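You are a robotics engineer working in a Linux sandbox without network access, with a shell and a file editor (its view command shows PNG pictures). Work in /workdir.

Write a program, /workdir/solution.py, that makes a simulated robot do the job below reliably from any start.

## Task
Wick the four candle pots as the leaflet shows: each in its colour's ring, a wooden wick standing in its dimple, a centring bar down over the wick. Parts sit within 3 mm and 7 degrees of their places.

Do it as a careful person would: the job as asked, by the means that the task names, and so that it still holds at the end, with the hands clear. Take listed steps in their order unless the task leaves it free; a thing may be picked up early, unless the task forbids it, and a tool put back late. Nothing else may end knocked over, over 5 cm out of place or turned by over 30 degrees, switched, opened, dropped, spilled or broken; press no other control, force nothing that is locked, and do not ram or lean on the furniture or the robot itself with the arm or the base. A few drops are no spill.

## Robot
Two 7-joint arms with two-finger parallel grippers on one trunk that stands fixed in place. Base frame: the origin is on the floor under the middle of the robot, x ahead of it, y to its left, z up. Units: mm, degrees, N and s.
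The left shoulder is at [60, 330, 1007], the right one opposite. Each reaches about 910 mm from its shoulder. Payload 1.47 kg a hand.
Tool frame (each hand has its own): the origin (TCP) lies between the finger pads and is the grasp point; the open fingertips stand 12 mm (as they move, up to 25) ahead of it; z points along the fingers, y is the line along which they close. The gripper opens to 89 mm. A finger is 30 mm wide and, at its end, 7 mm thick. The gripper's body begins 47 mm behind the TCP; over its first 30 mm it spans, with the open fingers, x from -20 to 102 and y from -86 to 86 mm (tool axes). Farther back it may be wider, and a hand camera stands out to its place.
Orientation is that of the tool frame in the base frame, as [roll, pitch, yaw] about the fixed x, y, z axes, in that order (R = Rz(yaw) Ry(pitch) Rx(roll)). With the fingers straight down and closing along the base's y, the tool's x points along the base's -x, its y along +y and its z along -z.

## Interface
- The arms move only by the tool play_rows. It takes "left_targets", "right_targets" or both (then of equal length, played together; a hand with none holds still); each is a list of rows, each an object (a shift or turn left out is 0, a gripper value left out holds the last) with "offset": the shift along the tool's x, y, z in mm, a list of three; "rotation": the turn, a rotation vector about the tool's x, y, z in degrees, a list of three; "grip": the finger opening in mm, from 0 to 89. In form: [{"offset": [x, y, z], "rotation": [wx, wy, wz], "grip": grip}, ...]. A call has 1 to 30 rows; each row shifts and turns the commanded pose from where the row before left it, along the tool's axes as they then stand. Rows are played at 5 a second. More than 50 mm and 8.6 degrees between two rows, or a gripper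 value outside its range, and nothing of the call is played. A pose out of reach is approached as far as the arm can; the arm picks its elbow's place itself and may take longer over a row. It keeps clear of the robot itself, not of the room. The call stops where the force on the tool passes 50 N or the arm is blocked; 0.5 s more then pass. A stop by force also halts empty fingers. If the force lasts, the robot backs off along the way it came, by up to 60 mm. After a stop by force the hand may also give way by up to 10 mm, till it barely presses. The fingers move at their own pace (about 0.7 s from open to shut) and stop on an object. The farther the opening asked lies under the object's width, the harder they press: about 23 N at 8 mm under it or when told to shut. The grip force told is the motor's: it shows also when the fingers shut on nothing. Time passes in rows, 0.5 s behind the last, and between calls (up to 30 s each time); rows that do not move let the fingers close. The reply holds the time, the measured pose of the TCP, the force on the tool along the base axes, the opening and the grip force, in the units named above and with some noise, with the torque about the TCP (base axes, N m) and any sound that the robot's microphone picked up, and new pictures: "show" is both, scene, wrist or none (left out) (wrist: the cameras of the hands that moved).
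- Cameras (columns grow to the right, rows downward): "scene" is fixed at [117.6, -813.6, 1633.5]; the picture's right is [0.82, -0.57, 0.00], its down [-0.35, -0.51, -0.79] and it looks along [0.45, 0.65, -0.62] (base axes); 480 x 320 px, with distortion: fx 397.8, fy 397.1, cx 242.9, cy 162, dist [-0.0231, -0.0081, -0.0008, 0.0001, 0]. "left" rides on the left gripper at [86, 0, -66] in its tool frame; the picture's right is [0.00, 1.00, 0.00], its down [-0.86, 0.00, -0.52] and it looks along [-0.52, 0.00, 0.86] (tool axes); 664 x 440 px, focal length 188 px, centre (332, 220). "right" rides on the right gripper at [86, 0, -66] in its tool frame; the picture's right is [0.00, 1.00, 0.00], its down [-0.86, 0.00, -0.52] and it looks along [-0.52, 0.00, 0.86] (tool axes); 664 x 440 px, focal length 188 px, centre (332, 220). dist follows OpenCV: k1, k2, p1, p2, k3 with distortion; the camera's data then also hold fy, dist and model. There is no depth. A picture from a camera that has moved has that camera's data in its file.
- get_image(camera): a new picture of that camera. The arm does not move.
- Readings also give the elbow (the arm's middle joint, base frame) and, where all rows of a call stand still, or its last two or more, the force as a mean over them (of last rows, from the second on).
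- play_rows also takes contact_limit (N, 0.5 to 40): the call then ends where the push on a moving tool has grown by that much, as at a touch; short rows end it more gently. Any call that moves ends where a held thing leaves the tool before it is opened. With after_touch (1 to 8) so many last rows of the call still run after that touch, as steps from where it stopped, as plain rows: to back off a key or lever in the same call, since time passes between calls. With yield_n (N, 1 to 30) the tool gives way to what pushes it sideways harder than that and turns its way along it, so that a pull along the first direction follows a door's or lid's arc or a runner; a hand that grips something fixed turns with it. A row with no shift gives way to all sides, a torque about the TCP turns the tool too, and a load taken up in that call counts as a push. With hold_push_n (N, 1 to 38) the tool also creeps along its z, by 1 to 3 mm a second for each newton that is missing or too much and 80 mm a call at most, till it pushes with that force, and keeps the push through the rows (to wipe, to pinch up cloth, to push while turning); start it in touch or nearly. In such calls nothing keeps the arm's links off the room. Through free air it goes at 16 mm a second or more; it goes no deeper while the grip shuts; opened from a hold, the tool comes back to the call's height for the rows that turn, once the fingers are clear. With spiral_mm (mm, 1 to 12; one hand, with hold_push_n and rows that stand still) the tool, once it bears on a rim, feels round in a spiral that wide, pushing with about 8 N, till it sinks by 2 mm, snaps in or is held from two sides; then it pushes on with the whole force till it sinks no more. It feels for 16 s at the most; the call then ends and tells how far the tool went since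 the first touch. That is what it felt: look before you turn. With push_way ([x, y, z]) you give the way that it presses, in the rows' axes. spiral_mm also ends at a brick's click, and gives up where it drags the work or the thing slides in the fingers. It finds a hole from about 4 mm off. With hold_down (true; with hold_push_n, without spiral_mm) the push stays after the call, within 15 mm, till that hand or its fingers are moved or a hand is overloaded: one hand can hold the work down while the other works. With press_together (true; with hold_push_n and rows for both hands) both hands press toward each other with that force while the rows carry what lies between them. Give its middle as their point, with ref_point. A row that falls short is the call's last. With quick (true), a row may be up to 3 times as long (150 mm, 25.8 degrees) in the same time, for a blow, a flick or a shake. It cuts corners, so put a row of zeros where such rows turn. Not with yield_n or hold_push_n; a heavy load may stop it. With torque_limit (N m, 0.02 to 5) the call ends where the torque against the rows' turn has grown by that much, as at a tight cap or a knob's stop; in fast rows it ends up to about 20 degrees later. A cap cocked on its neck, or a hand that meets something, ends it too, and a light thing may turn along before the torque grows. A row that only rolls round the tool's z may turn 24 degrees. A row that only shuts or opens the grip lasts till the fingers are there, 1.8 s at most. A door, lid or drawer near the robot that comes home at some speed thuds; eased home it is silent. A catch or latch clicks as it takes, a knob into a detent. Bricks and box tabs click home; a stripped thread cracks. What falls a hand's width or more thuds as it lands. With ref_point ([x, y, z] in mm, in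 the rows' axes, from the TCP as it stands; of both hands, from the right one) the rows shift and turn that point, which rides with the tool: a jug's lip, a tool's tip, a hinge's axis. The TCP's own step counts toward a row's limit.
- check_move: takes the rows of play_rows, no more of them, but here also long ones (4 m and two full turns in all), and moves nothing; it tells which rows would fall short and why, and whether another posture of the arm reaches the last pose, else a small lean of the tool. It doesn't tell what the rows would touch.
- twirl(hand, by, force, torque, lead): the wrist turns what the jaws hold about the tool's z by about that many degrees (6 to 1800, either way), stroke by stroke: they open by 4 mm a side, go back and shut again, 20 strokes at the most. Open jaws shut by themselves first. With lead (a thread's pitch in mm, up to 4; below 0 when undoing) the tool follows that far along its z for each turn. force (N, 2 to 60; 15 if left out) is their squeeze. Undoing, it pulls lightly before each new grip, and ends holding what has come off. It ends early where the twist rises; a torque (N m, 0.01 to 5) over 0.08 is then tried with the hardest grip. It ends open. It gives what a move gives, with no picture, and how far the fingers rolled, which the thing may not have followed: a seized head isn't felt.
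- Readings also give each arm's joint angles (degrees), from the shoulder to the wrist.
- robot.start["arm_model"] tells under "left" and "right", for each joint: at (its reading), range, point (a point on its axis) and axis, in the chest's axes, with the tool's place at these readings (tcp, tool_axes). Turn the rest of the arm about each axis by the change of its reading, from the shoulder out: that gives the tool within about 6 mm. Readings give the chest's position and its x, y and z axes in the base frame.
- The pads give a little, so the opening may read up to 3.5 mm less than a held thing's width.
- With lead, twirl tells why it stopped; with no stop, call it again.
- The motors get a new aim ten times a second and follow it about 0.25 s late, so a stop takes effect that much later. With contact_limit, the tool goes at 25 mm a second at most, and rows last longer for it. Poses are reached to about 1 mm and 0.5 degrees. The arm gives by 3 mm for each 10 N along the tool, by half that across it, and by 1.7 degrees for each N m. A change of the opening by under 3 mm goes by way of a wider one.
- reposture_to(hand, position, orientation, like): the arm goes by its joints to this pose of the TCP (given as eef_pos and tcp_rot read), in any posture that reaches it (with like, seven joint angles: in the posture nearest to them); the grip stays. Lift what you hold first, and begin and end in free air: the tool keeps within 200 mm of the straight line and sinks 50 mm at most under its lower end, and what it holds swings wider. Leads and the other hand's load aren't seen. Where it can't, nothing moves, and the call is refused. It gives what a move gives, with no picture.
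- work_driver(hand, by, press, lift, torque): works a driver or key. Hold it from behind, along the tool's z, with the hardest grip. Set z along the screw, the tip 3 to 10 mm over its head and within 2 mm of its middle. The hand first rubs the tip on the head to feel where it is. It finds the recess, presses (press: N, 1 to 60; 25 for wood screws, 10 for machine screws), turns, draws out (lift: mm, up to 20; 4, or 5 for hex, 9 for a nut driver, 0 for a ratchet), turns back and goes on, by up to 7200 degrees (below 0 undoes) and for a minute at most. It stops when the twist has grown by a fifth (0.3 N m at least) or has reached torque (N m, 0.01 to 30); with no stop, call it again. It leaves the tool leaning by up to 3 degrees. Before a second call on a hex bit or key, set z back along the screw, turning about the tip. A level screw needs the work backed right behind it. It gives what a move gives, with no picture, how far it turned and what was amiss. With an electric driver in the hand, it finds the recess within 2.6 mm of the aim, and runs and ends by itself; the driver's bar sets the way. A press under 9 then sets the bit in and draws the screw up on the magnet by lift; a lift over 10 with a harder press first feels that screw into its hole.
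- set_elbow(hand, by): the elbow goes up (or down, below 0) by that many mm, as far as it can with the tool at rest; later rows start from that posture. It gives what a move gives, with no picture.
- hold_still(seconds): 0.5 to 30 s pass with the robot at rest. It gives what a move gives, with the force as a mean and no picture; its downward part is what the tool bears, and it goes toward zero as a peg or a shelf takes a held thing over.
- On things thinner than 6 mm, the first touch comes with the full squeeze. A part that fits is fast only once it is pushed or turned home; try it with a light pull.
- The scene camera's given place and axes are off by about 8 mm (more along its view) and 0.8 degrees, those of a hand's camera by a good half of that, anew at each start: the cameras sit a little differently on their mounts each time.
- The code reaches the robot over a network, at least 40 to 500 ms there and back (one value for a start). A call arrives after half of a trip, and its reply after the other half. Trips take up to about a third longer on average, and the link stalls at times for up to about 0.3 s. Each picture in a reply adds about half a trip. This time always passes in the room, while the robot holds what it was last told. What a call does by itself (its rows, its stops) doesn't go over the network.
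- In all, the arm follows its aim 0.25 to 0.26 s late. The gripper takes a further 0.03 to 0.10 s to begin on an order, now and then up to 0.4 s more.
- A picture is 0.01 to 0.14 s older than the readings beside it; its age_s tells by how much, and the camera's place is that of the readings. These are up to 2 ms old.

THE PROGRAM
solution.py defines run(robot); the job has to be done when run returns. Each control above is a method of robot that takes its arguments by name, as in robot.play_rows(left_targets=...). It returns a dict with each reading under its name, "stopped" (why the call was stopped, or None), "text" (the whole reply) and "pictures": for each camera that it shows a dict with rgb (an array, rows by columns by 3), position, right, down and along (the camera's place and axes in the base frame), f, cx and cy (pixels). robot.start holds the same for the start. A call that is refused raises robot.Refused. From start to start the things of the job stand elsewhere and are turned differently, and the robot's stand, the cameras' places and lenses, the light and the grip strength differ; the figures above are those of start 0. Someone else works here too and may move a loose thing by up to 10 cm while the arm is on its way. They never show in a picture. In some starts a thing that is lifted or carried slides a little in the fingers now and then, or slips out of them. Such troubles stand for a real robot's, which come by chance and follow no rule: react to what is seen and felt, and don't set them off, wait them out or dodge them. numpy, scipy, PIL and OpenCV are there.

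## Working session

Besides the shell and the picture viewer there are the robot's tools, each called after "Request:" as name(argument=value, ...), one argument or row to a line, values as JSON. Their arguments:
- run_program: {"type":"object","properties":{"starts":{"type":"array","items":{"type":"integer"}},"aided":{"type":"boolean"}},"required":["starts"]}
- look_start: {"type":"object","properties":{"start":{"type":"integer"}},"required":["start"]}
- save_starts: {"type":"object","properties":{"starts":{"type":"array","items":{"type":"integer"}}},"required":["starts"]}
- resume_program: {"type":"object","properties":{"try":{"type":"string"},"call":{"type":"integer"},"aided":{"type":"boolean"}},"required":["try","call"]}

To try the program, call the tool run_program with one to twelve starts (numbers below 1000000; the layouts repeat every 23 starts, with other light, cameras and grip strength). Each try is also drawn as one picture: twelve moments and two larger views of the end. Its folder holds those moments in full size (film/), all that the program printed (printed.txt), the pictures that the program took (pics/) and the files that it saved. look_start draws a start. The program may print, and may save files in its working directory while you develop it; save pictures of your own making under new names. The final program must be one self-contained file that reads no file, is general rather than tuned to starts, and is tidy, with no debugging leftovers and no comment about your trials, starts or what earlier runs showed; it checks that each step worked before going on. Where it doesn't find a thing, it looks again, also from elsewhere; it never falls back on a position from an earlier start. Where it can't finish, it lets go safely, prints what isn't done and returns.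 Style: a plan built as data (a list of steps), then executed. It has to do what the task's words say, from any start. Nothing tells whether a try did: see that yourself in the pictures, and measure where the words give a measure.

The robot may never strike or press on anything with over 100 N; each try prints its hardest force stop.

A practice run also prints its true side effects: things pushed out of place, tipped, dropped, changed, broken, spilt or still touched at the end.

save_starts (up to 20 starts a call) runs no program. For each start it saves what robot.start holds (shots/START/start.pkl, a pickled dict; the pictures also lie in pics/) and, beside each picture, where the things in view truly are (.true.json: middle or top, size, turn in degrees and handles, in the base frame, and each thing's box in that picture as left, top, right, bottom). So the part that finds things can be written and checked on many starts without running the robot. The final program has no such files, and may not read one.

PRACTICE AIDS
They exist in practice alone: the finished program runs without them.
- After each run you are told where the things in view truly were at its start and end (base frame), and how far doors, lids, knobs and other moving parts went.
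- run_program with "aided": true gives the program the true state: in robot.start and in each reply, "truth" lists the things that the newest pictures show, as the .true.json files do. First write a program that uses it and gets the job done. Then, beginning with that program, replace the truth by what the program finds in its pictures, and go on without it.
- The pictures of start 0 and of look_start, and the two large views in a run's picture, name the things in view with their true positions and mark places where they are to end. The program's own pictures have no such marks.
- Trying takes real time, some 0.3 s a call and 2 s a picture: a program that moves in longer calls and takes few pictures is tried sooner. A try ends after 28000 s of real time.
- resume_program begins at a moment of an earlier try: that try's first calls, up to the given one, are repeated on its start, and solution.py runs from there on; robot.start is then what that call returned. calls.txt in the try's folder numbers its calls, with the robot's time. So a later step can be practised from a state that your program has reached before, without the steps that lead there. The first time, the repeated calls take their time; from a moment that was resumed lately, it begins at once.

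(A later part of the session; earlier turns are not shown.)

```bash
cd /workdir && cat dev/cal0.py dev/geo0.py && nproc && free -g && python -c "import cv2, scipy, numpy; print(cv2.__version__, scipy.__version__, numpy.__version__)"
```

```text
import pickle, numpy as np, cv2, sys
from scipy.optimize import least_squares
from scipy.spatial.transform import Rotation as Rot
from scipy.ndimage import map_coordinates
D='/workdir/runs/005_start0/'
pics=[pickle.load(open(D+n+'.pkl','rb')) for n in ['cr%d'%i for i in range(7)]+['pot0','pot1','pot2']]
def pose(p,m):
    R0=np.stack([p['right'],p['down'],p['along']],1)
    return p['position']+R0@m[:3], R0@Rot.from_rotvec(np.radians(m[3:6])).as_matrix()
def proj(p,m,P):
    c,R=pose(p,m); d=(P-c)@R; f=p['f']*(1+m[6]/100); x=d[...,:2]/d[...,2:]
    x=x*(1+m[9]/100*(x**2).sum(-1,keepdims=True))
    return x*f+[p['cx']-.5+m[7],p['cy']-.5+m[8]]
# SIFT bundle as an independent reference
sift=cv2.SIFT_create(contrastThreshold=0.005)
K=[]
for p in pics:
    g=cv2.cvtColor(p['rgb'],cv2.COLOR_RGB2GRAY)
    xs=np.arange(950,470,-0.7); ys=np.arange(200,-700,-0.7)
    X,Y=np.meshgrid(xs,ys,indexing='ij'); P=np.stack([X,Y,X*0+910],-1)
    uv=proj(p,np.zeros(10),P).astype('f'); c,R=pose(p,np.zeros(10))
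    o=cv2.remap(g,uv[...,0],uv[...,1],cv2.INTER_CUBIC)
    ok=(uv[...,0]>5)&(uv[...,0]<658)&(uv[...,1]>5)&(uv[...,1]<390)&(((P-c)@R)[...,2]>0)
    dark=cv2.dilate((o<50).astype('u1'),np.ones((15,15)))
    k,d=sift.detectAndCompute(o,(ok&(dark==0)).astype('u1'))
    pt=np.array([a.pt for a in k]); W=np.stack([950-0.7*pt[:,1],200-0.7*pt[:,0],pt[:,0]*0+910],1)
    K.append((W,proj(p,np.zeros(10),W),d))
M=[]
for i in range(len(pics)):
    for j in range(i):
        for a,b in cv2.BFMatcher().knnMatch(K[i][2],K[j][2],k=2):
            if a.distance<0.75*b.distance and np.linalg.norm(K[i][0][a.queryIdx]-K[j][0][a.trainIdx])<25: M.append((i,j,*K[i][1][a.queryIdx],*K[j][1][a.trainIdx]))
M=np.array(M); print(len(M))
def back(p,m,uv,z):
    c,R=pose(p,m); x=(uv-[p['cx']-.5+m[7],p['cy']-.5+m[8]])/(p['f']*(1+m[6]/100)); x=x/(1+m[9]/100*(x**2).sum(-1,keepdims=True))
    d=np.c_[x,np.ones(len(x))]@R.T
    return c+d*((z-c[2])/d[:,2:])
def res(x,free):
    m=np.zeros(10); m[:free]=x[1:]
    A=np.zeros((len(M),3));B=A.copy()
    for i,p in enumerate(pics):
        s=M[:,0]==i; A[s]=back(p,m,M[s,2:4],x[0]); s=M[:,1]==i; B[s]=back(p,m,M[s,4:6],x[0])
    return (A-B)[:,:2].ravel()
for free in (6,7,9,10):
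    x=np.r_[910,np.zeros(free)]
    for fs in (3,1,0.4): r=least_squares(res,x,args=(free,),loss='cauchy',f_scale=fs); x=r.x
    print(x.round(2),np.median(np.abs(r.fun)))
import pickle, numpy as np, cv2, sys
from scipy.spatial.transform import Rotation as Rot
D='/workdir/runs/005_start0/'
L=lambda n:pickle.load(open(D+n+'.pkl','rb'))
m=np.array([-2.58,.17,3.97,.31,.31,.08])
def pose(p):
    R0=np.stack([p['right'],p['down'],p['along']],1)
    return p['position']+R0@m[:3], R0@Rot.from_rotvec(np.radians(m[3:6])).as_matrix()
def proj(p,P):
    c,R=pose(p); d=(P-c)@R; return d[...,:2]/d[...,2:]*p['f']+[p['cx']-.5,p['cy']-.5]
def plane(p,o,u,v,w,h,s):
    a,b=np.meshgrid(np.arange(-w,w,s),np.arange(-h,h,s)); P=np.array(o)+a[...,None]*np.array(u)+b[...,None]*np.array(v)
    uv=proj(p,P).astype('f'); im=cv2.remap(p['rgb'][:,:,::-1].copy(),uv[...,0],uv[...,1],cv2.INTER_CUBIC)
    for x in np.arange(-(w//10)*10,w,10):
        for y in np.arange(-(h//10)*10,h,10): cv2.circle(im,(int(round((x+w)/s)),int(round((y+h)/s))),1,(0,0,255) if x==0 or y==0 else (255,255,0),-1)
    return im
if __name__=='__main__':
    a=np.radians(-76); u=np.array([np.cos(a),np.sin(a),0]); v=np.cross(u,[0,0,1])
    ims=[plane(L(n),[681,-144,z],u,v,175,55,.25) for n,z in (('cr0',931),('cr1',931),('cr3',931))]
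    cv2.imwrite('/workdir/m.png',np.vstack(ims))
    ims=[plane(L(n),[x,y,z],[0,-1,0],[-1,0,0],35,35,.15) for z in (960,916) for n,x,y in (('pot0',620,-395),('pot1',739,-397),('pot2',614,-539))]
    ims=[(255*(i/255.)**.6).astype('u1') for i in ims]
    cv2.imwrite('/workdir/m2.png',np.vstack([np.hstack(ims[:3]),np.hstack(ims[3:])]))
2
               total        used        free      shared  buff/cache   available
Mem:               3           0           3           0           0           3
Swap:              0           0           0
4.12.0 1.16.1 2.3.5
```

```bash
cd /workdir && ls runs/008_start15 | head -100 && cat > dev/mont.py <<'E'
import pickle,sys,glob,numpy as np,cv2
def mont(files,cols=3,scale=1.0,out='/workdir/m.png'):
    ims=[]
    for f in files:
        p=pickle.load(open(f,'rb')); im=p['rgb'][:,:,::-1].copy()
        if scale!=1: im=cv2.resize(im,None,fx=scale,fy=scale,interpolation=cv2.INTER_AREA if scale<1 else cv2.INTER_CUBIC)
        cv2.putText(im,'/'.join(f.split('/')[-2:])[:-4],(5,im.shape[0]-8),0,.45,(0,255,255),1)
        ims.append(im)
    while len(ims)%cols: ims.append(ims[0]*0)
    cv2.imwrite(out,np.vstack([np.hstack(ims[i:i+cols]) for i in range(0,len(ims),cols)]))
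if __name__=='__main__':
    mont(sum([sorted(glob.glob(a)) for a in sys.argv[2:]],[]),int(sys.argv[1]))
E
python dev/mont.py 3 'runs/008_start2/p*survey.pkl'
```

```text
calls.txt
film
film.png
p000_survey.pkl
p001_survey.pkl
p002_survey.pkl
p003_survey.pkl
p004_survey.pkl
p005_survey.pkl
p006_survey.pkl
p007_survey.pkl
p008_pot_pre.pkl
p009_pot_pre.pkl
p010_pot_lift.pkl
p011_pot_hover.pkl
p012_pot_done.pkl
p013_pot_pre.pkl
p014_pot_lift.pkl
p015_pot_hover.pkl
p016_pot_done.pkl
p017_pot_pre.pkl
p018_pot_lift.pkl
p019_pot_hover.pkl
p020_pot_done.pkl
p021_pot_pre.pkl
p022_pot_lift.pkl
p023_pot_hover.pkl
p024_pot_done.pkl
p025_wick_pre.pkl
p026_wick_lift.pkl
p027_wick_hover.pkl
p028_wick_done.pkl
p029_wick_pre.pkl
p030_wick_lift.pkl
p031_wick_hover.pkl
p032_wick_done.pkl
p033_wick_pre.pkl
p034_wick_lift.pkl
p035_wick_hover.pkl
p036_wick_done.pkl
p037_wick_pre.pkl
p038_wick_lift.pkl
p039_wick_hover.pkl
p040_wick_done.pkl
p041_bar_pre.pkl
p042_bar_lift.pkl
p043_bar_hover.pkl
p044_bar_thread.pkl
p045_bar_down.pkl
p046_bar_done.pkl
p047_bar_pre.pkl
p048_bar_lift.pkl
p049_bar_hover.pkl
p050_bar_thread.pkl
p051_bar_down.pkl
p052_bar_done.pkl
p053_bar_pre.pkl
p054_bar_lift.pkl
p055_bar_hover.pkl
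p056_bar_thread.pkl
p057_bar_down.pkl
p058_bar_done.pkl
p059_bar_pre.pkl
p060_bar_lift.pkl
p061_bar_hover.pkl
p062_bar_thread.pkl
p063_bar_down.pkl
p064_bar_done.pkl
p065_final.pkl
p066_final.pkl
pics
printed.txt
solution.py
```

View /workdir/m.png

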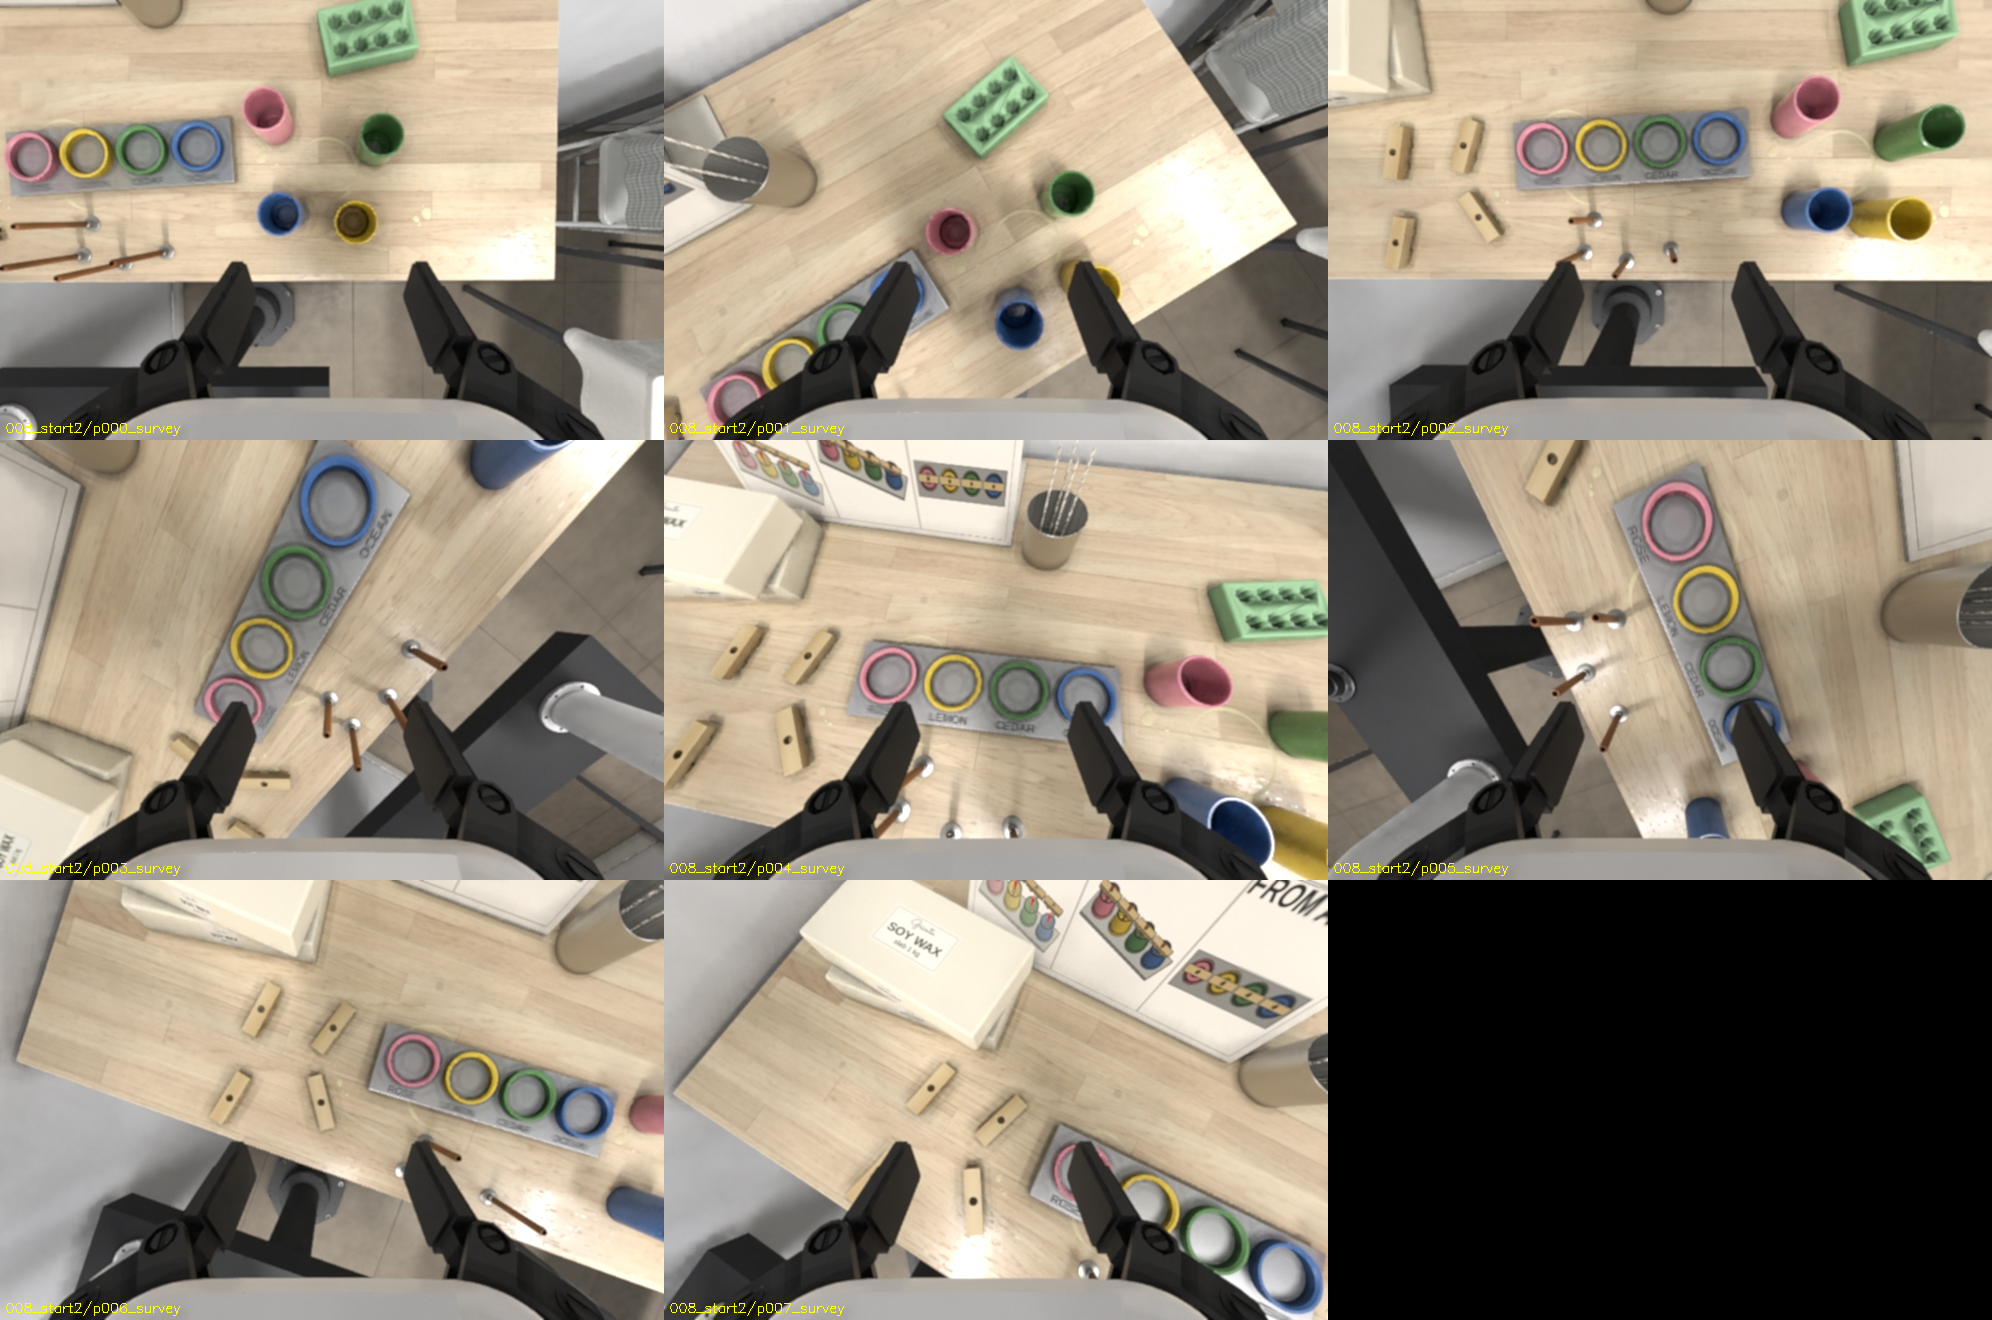

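View /workdir/start0/pics/000_scene.png

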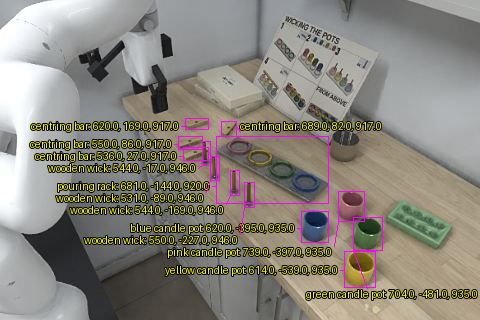

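```bash
cd /workdir && python dev/mont.py 3 'runs/008_start15/p01[3-6]*.pkl' 'runs/008_start15/p029*.pkl' 'runs/008_start15/p03[0-2]*.pkl' 'runs/008_start15/p065*.pkl' && cp m.png m2.png && python dev/mont.py 3 'runs/008_start2/p04[0-5]*.pkl' 'runs/008_start2/p05[89]*.pkl' 'runs/008_start2/p065*.pkl'
```

```text
(no output)
```

View /workdir/m2.png

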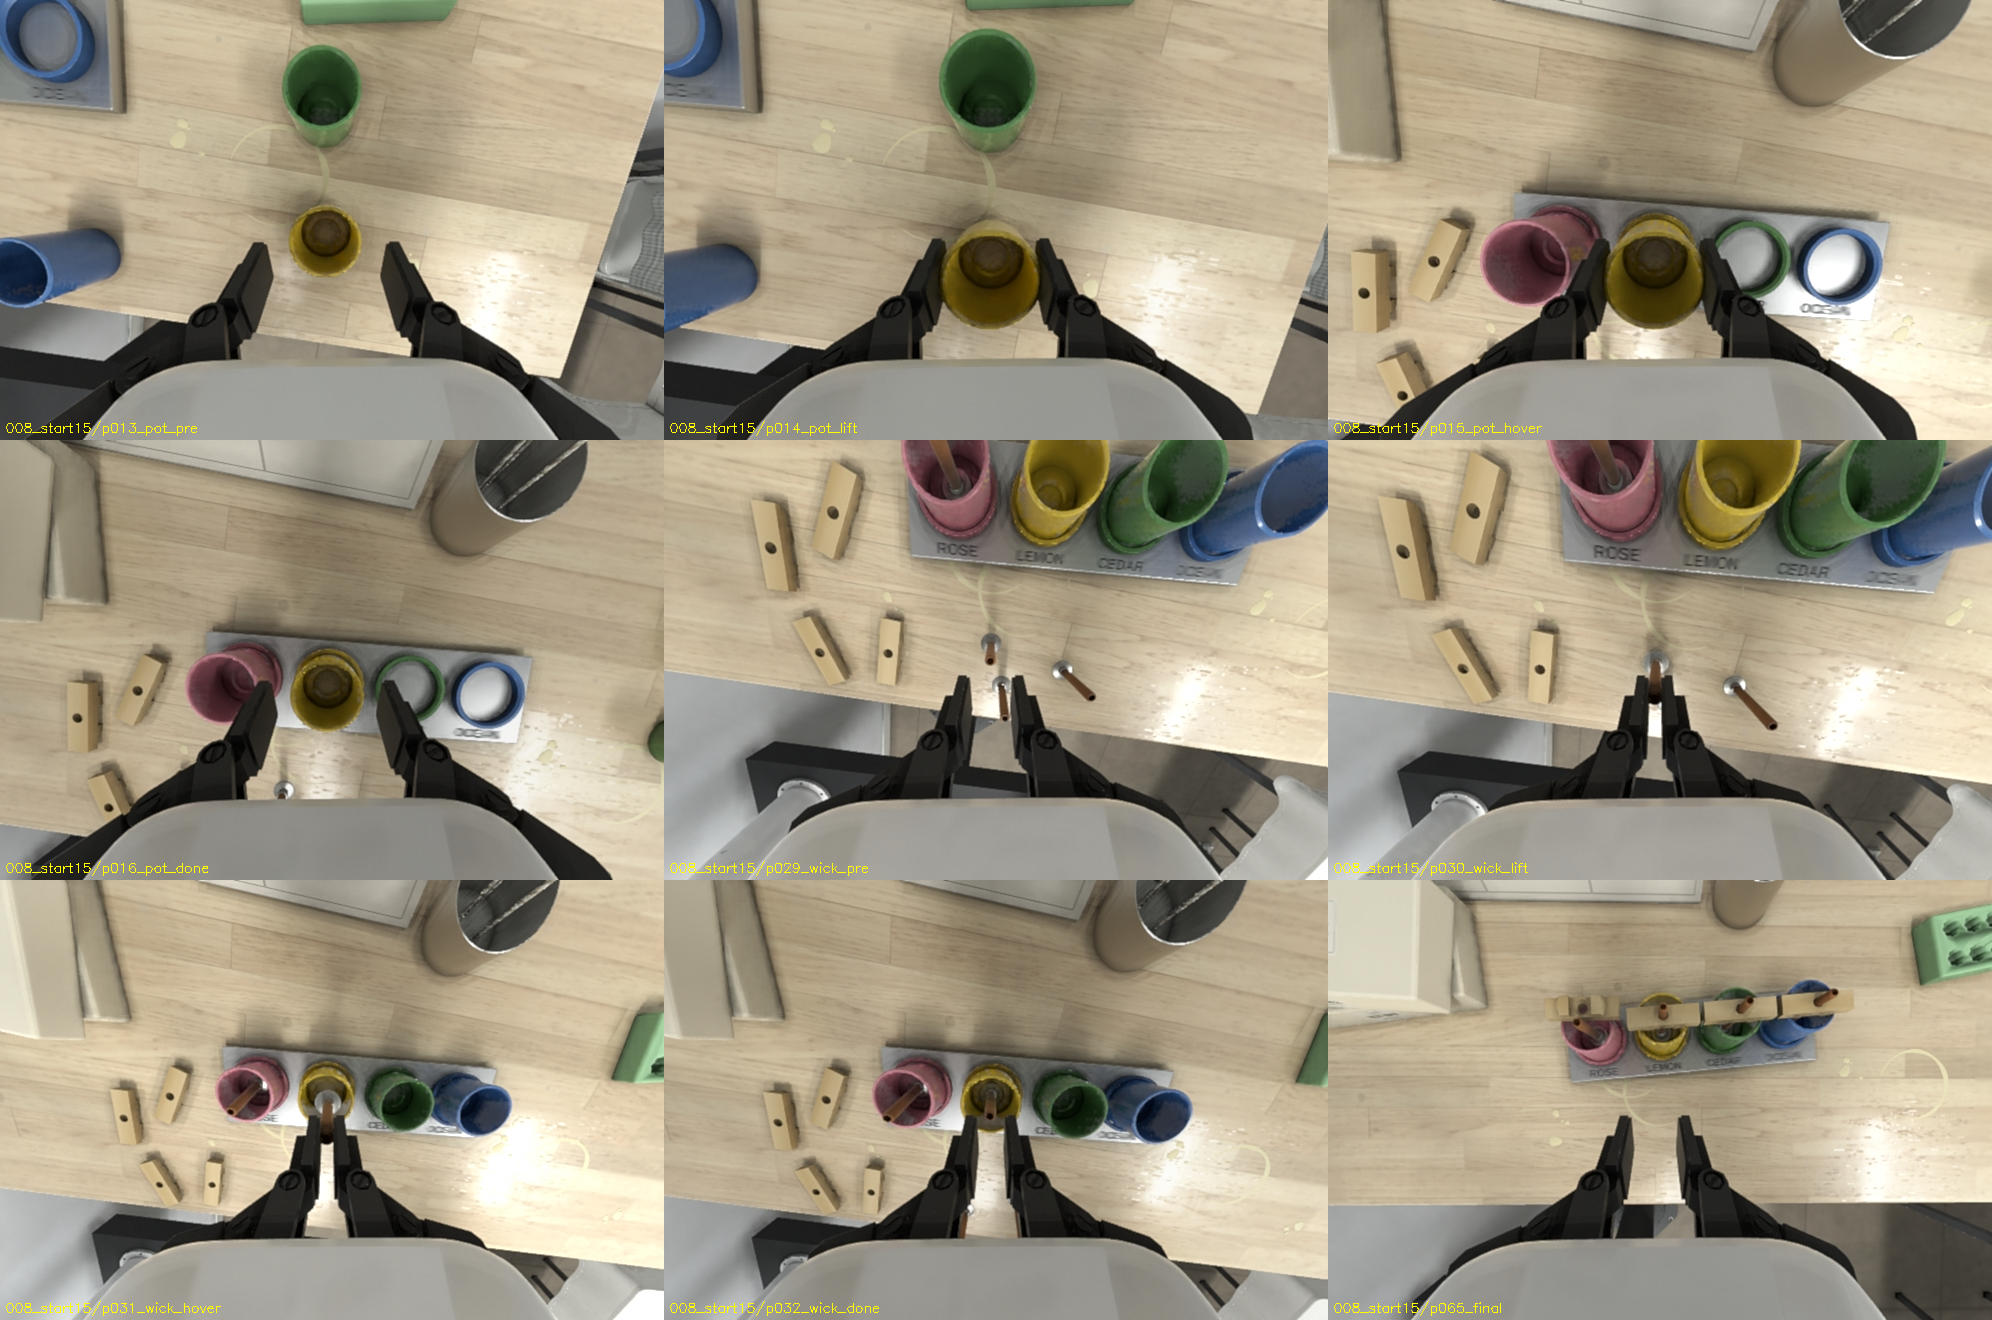

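View /workdir/m.png

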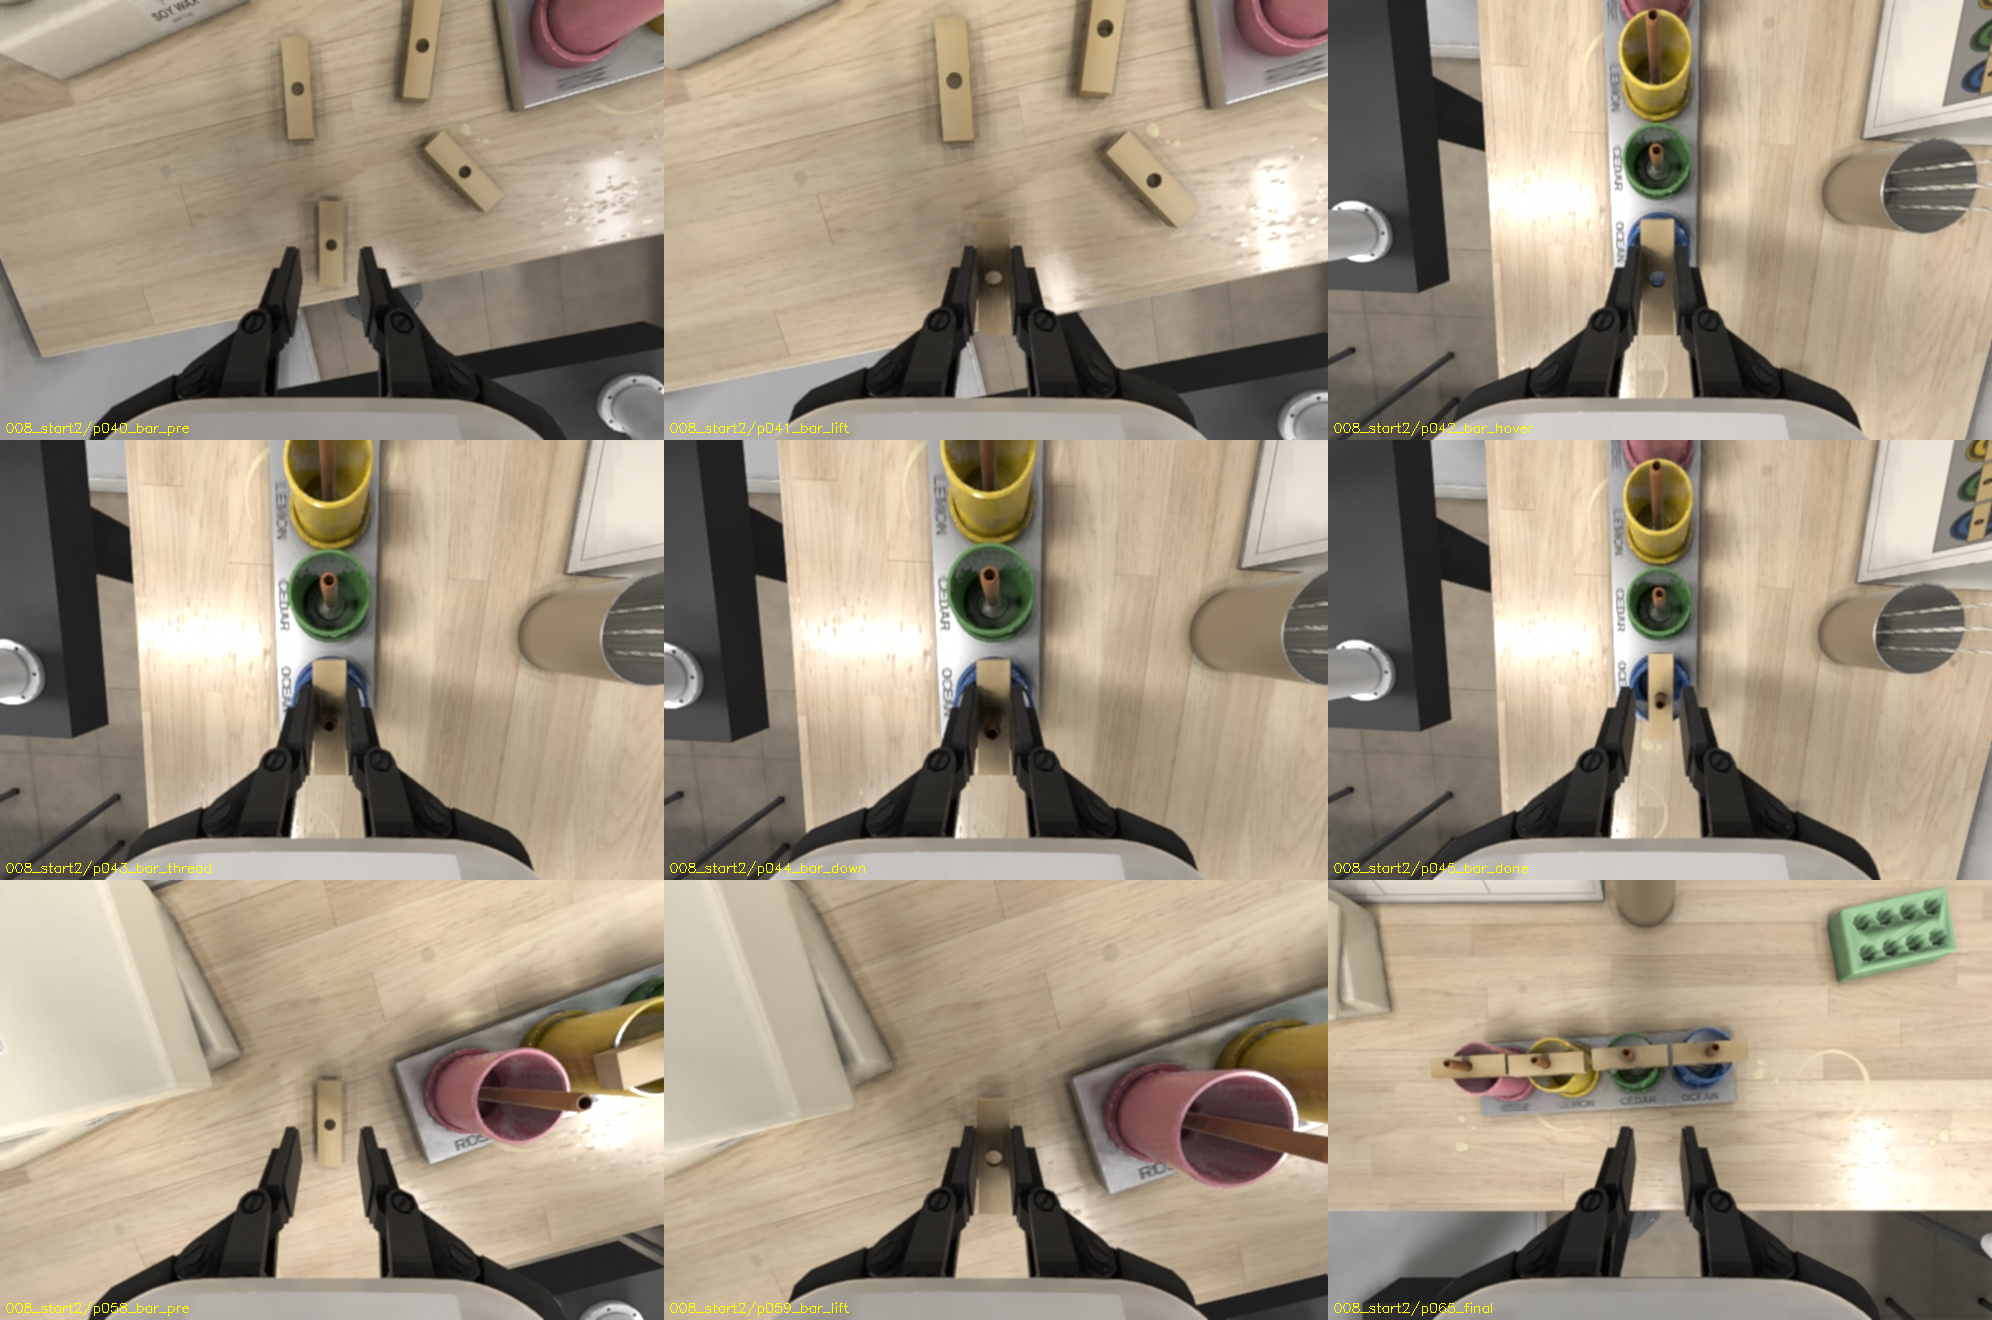

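```bash
cd /workdir && cat > dev/p0.py <<'E'
import pickle, numpy as np, cv2, glob, time
from scipy.optimize import least_squares
from scipy.spatial.transform import Rotation as Rot
TABLE=910.
def rotm(v): return Rot.from_rotvec(np.radians(v)).as_matrix()
class View:
    def __init__(s,p,m=np.zeros(6)):
        s.p=p; s.rgb=p['rgb']; s.f=p['f']; s.c=np.array([p['cx'],p['cy']])-.5
        s.p0=np.array(p['position']); s.R0=np.stack([p['right'],p['down'],p['along']],1); s.mount(m)
    def mount(s,m): s.pos=s.p0+s.R0@m[:3]; s.R=s.R0@rotm(m[3:6])
    def project(s,P):
        d=(P-s.pos)@s.R; return d[...,:2]/np.maximum(d[...,2:],1)*s.f+s.c
    def back(s,uv,z):
        d=np.c_[(uv-s.c)/s.f,np.ones(len(uv))]@s.R.T; return s.pos+d*((z-s.pos[2])/d[:,2:])
def calibrate(views):
    sift=cv2.SIFT_create(contrastThreshold=0.005); K=[]
    for v in views:
        X,Y=np.meshgrid(np.arange(500,880,.7),np.arange(-330,330,.7)+v.pos[1],indexing='ij'); P=np.stack([X,Y,X*0+TABLE],-1)
        uv=v.project(P).astype('f'); o=cv2.remap(cv2.cvtColor(v.rgb,cv2.COLOR_RGB2GRAY),uv[...,0],uv[...,1],cv2.INTER_CUBIC)
        ok=cv2.erode(((uv[...,0]>5)&(uv[...,0]<658)&(uv[...,1]>5)&(uv[...,1]<340)&(o>50)).astype('u1'),np.ones((11,11)))
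        k,d=sift.detectAndCompute(o,ok)
        pt=np.array([a.pt for a in k]); W=P[0,0]+np.c_[pt[:,::-1]*.7,0*pt[:,0]]
        K.append((W,v.project(W),d))
    M=[]
    for i in range(len(views)):
        for j in range(i):
            m=[(a.queryIdx,a.trainIdx) for a,b in cv2.BFMatcher().knnMatch(K[i][2],K[j][2],k=2) if a.distance<0.75*b.distance and np.linalg.norm(K[i][0][a.queryIdx]-K[j][0][a.trainIdx])<30]
            if m: m=np.array(m); M.append((i,j,K[i][1][m[:,0]],K[j][1][m[:,1]]))
    def res(x):
        for v in views: v.mount(x)
        return np.concatenate([(views[i].back(a,x[6])-views[j].back(b,x[6]))[:,:2].ravel() for i,j,a,b in M])
    x=np.r_[np.zeros(6),TABLE]
    for fs in (3,1,0.4): r=least_squares(res,x,loss='cauchy',f_scale=fs); x=r.x
    res(x)
    return x,len(r.fun)//2,np.median(np.abs(r.fun))
if __name__=='__main__':
    out={}
    for d in sorted(glob.glob('/workdir/runs/00[78]_*')):
        t=time.time(); V=[View(pickle.load(open(f,'rb'))) for f in sorted(glob.glob(d+'/p*survey.pkl'))]
        x,n,e=calibrate(V); out[d]=x; print(d,x.round(2),n,round(e,2),round(time.time()-t,1))
    pickle.dump(out,open('/workdir/dev/mounts.pkl','wb'))
E
python dev/p0.py; python - <<'E'
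import pickle,glob
p=pickle.load(open(sorted(glob.glob('/workdir/runs/008_start2/p*'))[0],'rb'))
print({k:v for k,v in p.items() if k not in('rgb','truth','reading')}); print([ (t['name'],t['centre'],t['size'],t.get('yaw')) for t in p['truth']]); print(p['reading'].keys()); print(p['reading']['text'])
E
```

```text
/workdir/runs/007_start0 [-2.690e+00  3.500e-01  3.650e+00  3.600e-01  3.500e-01  7.000e-02
  9.109e+02] 3625 0.37 21.1
/workdir/runs/008_start12 [ 7.8200e+00 -3.1100e+00 -2.6100e+00 -3.9000e-01 -1.0000e-02 -2.6000e-01
  9.1053e+02] 1882 0.7 4.3
/workdir/runs/008_start15 [ 1.9000e+00  5.1600e+00 -2.2600e+00  4.0000e-02  6.4000e-01  1.2000e-01
  9.1108e+02] 2555 0.36 10.2
/workdir/runs/008_start2 [ 2.0400e+00 -5.4000e-01  3.1000e+00 -1.0000e-01 -2.5000e-01  8.0000e-02
  9.1073e+02] 1988 0.39 4.9
/workdir/runs/008_start21 [ 1.3100e+00 -1.7000e+00  6.0000e-01  1.7000e-01 -4.0000e-02 -4.2000e-01
  9.1065e+02] 5064 0.32 32.8
/workdir/runs/008_start5 [-3.2000e-01 -6.8000e-01  6.0200e+00 -2.9000e-01  1.6000e-01 -3.0000e-02
  9.1152e+02] 3431 0.39 20.7
/workdir/runs/008_start7 [-4.0000e-01  2.1000e-01 -2.9100e+00 -4.0000e-02  2.1000e-01 -3.9000e-01
  9.1086e+02] 4030 0.33 28.1
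{'position': array([ 582.1, -471.4, 1201.2]), 'right': array([-0.0046, -1.    ,  0.0014]), 'down': array([-0.9998,  0.0046,  0.0182]), 'along': array([-0.0182, -0.0013, -0.9999]), 'f': 188.0, 'cx': 332.0, 'cy': 220.0, 'age_s': 0.031, 'hand': 'right'}
[('pink candle pot', [718.0, -388.0, 935.0], [56.0, 56.0, 50.0], -88.0), ('pouring rack', [672.0, -162.0, 920.0], [330.0, 94.0, 21.0], -87.0), ('centring bar', [577.0, 54.0, 917.0], [74.0, 20.0, 14.0], 34.0), ('centring bar', [540.0, 173.0, 917.0], [74.0, 20.0, 14.0], -12.0), ('centring bar', [677.0, 73.0, 917.0], [74.0, 20.0, 14.0], -17.0), ('centring bar', [667.0, 172.0, 917.0], [74.0, 20.0, 14.0], -9.0), ('wooden wick', [525.0, -89.0, 946.0], [24.0, 24.0, 72.0], -75.0), ('wooden wick', [512.0, -152.0, 946.0], [24.0, 24.0, 72.0], -87.0), ('wooden wick', [573.0, -105.0, 946.0], [24.0, 24.0, 72.0], -110.0), ('wooden wick', [530.0, -218.0, 946.0], [24.0, 24.0, 72.0], -85.0), ('blue candle pot', [586.0, -405.0, 935.0], [56.0, 56.0, 50.0], -99.0), ('yellow candle pot', [575.0, -503.0, 935.0], [56.0, 56.0, 50.0], -89.0), ('green candle pot', [684.0, -536.0, 935.0], [56.0, 56.0, 50.0], -90.0), ('decoration mould', [843.0, -524.0, 921.0], [130.0, 80.0, 22.0], -78.0)]
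dict_keys(['stopped', 'text', 'time', 'left_eef_pos', 'left_tcp_rot', 'left_wrist_force', 'left_mean force', 'left_ft_torque', 'left_gripper_width', 'left_finger_force', 'left_joint angles', 'left_elbow', 'right_eef_pos', 'right_tcp_rot', 'right_wrist_force', 'right_mean force', 'right_ft_torque', 'right_gripper_width', 'right_finger_force', 'right_joint angles', 'right_elbow', "right joints allow a turn about the tool's z of", 'chest position', 'chest axes'])
time: 8.9
left_eef_pos: [230.8, 199.7, 1349.9]
left_tcp_rot: [180.0, 0.0, 180.0]
left_wrist_force: [1.0, -1.1, 0.0]
left_mean force: [0.18, 0.03, 0.18]
left_ft_torque: [0.02, 0.01, 0.01]
left_gripper_width: 88.6
left_finger_force: 0.1
left_joint angles: [18.7, -20.3, 9.2, 65.0, 4.5, 135.0, -149.4]
left_elbow: [4.8, 339.3, 1297.2]
right_eef_pos: [540.7, -471.3, 1099.8]
right_tcp_rot: [179.9, -30.2, -0.1]
right_wrist_force: [0.0, 0.5, -0.2]
right_mean force: [0.55, -0.34, -0.03]
right_ft_torque: [0.02, 0.0, 0.05]
right_gripper_width: 88.8
right_finger_force: 0.1
right_joint angles: [4.8, -18.2, -21.6, 123.7, 2.8, 44.4, -18.8]
right_elbow: [18.4, -352.4, 1301.6]
right joints allow a turn about the tool's z of: [200.0, -200.0]
chest position: [0.0, -0.1, 1006.9]
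chest axes: [[1.0, 0.0, 0.0], [0.0, 1.0, 0.0], [0.0, 0.0, 1.0]]
```

```bash
cd /workdir && cat > dev/col.py <<'E'
import sys; sys.path.insert(0,'/workdir/dev')
from p0 import *
import matplotlib; matplotlib.use('Agg')
import matplotlib.pyplot as plt
np.set_printoptions(suppress=True,precision=2)
Mo=pickle.load(open('/workdir/dev/mounts.pkl','rb'))
def samp(v,im,P):
    uv=v.project(P); ok=(uv[:,0]>2)&(uv[:,0]<660)&(uv[:,1]>2)&(uv[:,1]<240); uv=uv[ok].round().astype(int); return im[uv[:,1],uv[:,0]]
fig,ax=plt.subplots(2,4,figsize=(20,11)); ax=ax.ravel()
rng=np.random.default_rng(0)
for n,(d,m) in enumerate(Mo.items()):
    V=[View(pickle.load(open(f,'rb')),m) for f in sorted(glob.glob(d+'/p*survey.pkl'))]
    C={}
    for v in V:
        L=np.log(cv2.GaussianBlur(v.rgb.astype('f'),(0,0),.7)+8)
        tab=samp(v,L,np.c_[rng.uniform(500,880,2000),rng.uniform(-600,200,2000),np.full(2000,910)])
        w=np.median(tab,0); F=L-w; F=np.stack([F[...,0]-F[...,1],F[...,1]-F[...,2],F.mean(-1)],-1)
        if n<3: print(np.exp(w).round(),end='')
        C.setdefault('table',[]).append(samp(v,F,np.c_[rng.uniform(500,880,300),rng.uniform(-300,200,300),np.full(300,910)]))
        for t in v.p['truth']:
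            c=np.array(t['centre']); a=rng.uniform(0,6.28,60); u=np.array([np.cos(np.radians(t['yaw'])),np.sin(np.radians(t['yaw'])),0]) if 'yaw' in t else 0
            if 'pot' in t['name']: P=c+np.c_[22*np.cos(a),22*np.sin(a),rng.uniform(-15,22,60)]
            elif t['name']=='wooden wick': P=c+np.c_[0*a,0*a,rng.uniform(-15,28,60)]
            elif 'bar' in t['name']: P=c+[0,0,7]+np.outer(rng.uniform(9,33,60)*rng.choice([-1,1],60),u)+np.outer(rng.uniform(-6,6,60),np.cross(u,[0,0,1]))
            elif 'mould' in t['name']: P=c+[0,0,11]+np.outer(rng.uniform(-55,55,60),u)+np.outer(rng.uniform(-30,30,60),np.cross(u,[0,0,1]))
            elif 'slab' in t['name']: P=c+np.outer(rng.uniform(-55,55,60),u)+np.outer(rng.uniform(-30,30,60),np.cross(u,[0,0,1]))
            else: continue
            C.setdefault(t['name'],[]).append(samp(v,F,P))
    cols={'table':'k','pink candle pot':'m','yellow candle pot':'y','green candle pot':'g','blue candle pot':'b','wooden wick':'r','centring bar':'orange','decoration mould':'lime'}
    for k,x in C.items():
        x=np.vstack(x); ax[n].plot(x[:,0],x[:,1],'.',ms=2,color=cols.get(k,'c'))
        if k in('centring bar','wooden wick'): print(d[-7:],k,np.percentile(x,[10,50,90],axis=0).T.ravel())
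    ax[n].set_xlim(-1,.9); ax[n].set_ylim(-.9,1.6); ax[n].grid(); ax[n].set_title(d[-10:])
plt.tight_layout(); plt.savefig('/workdir/m.png',dpi=80)
E
python dev/col.py
```

```text
Traceback (most recent call last):
  File "/workdir/dev/col.py", line 3, in <module>
    import matplotlib; matplotlib.use('Agg')
    ^^^^^^^^^^^^^^^^^
ModuleNotFoundError: No module named 'matplotlib'
```

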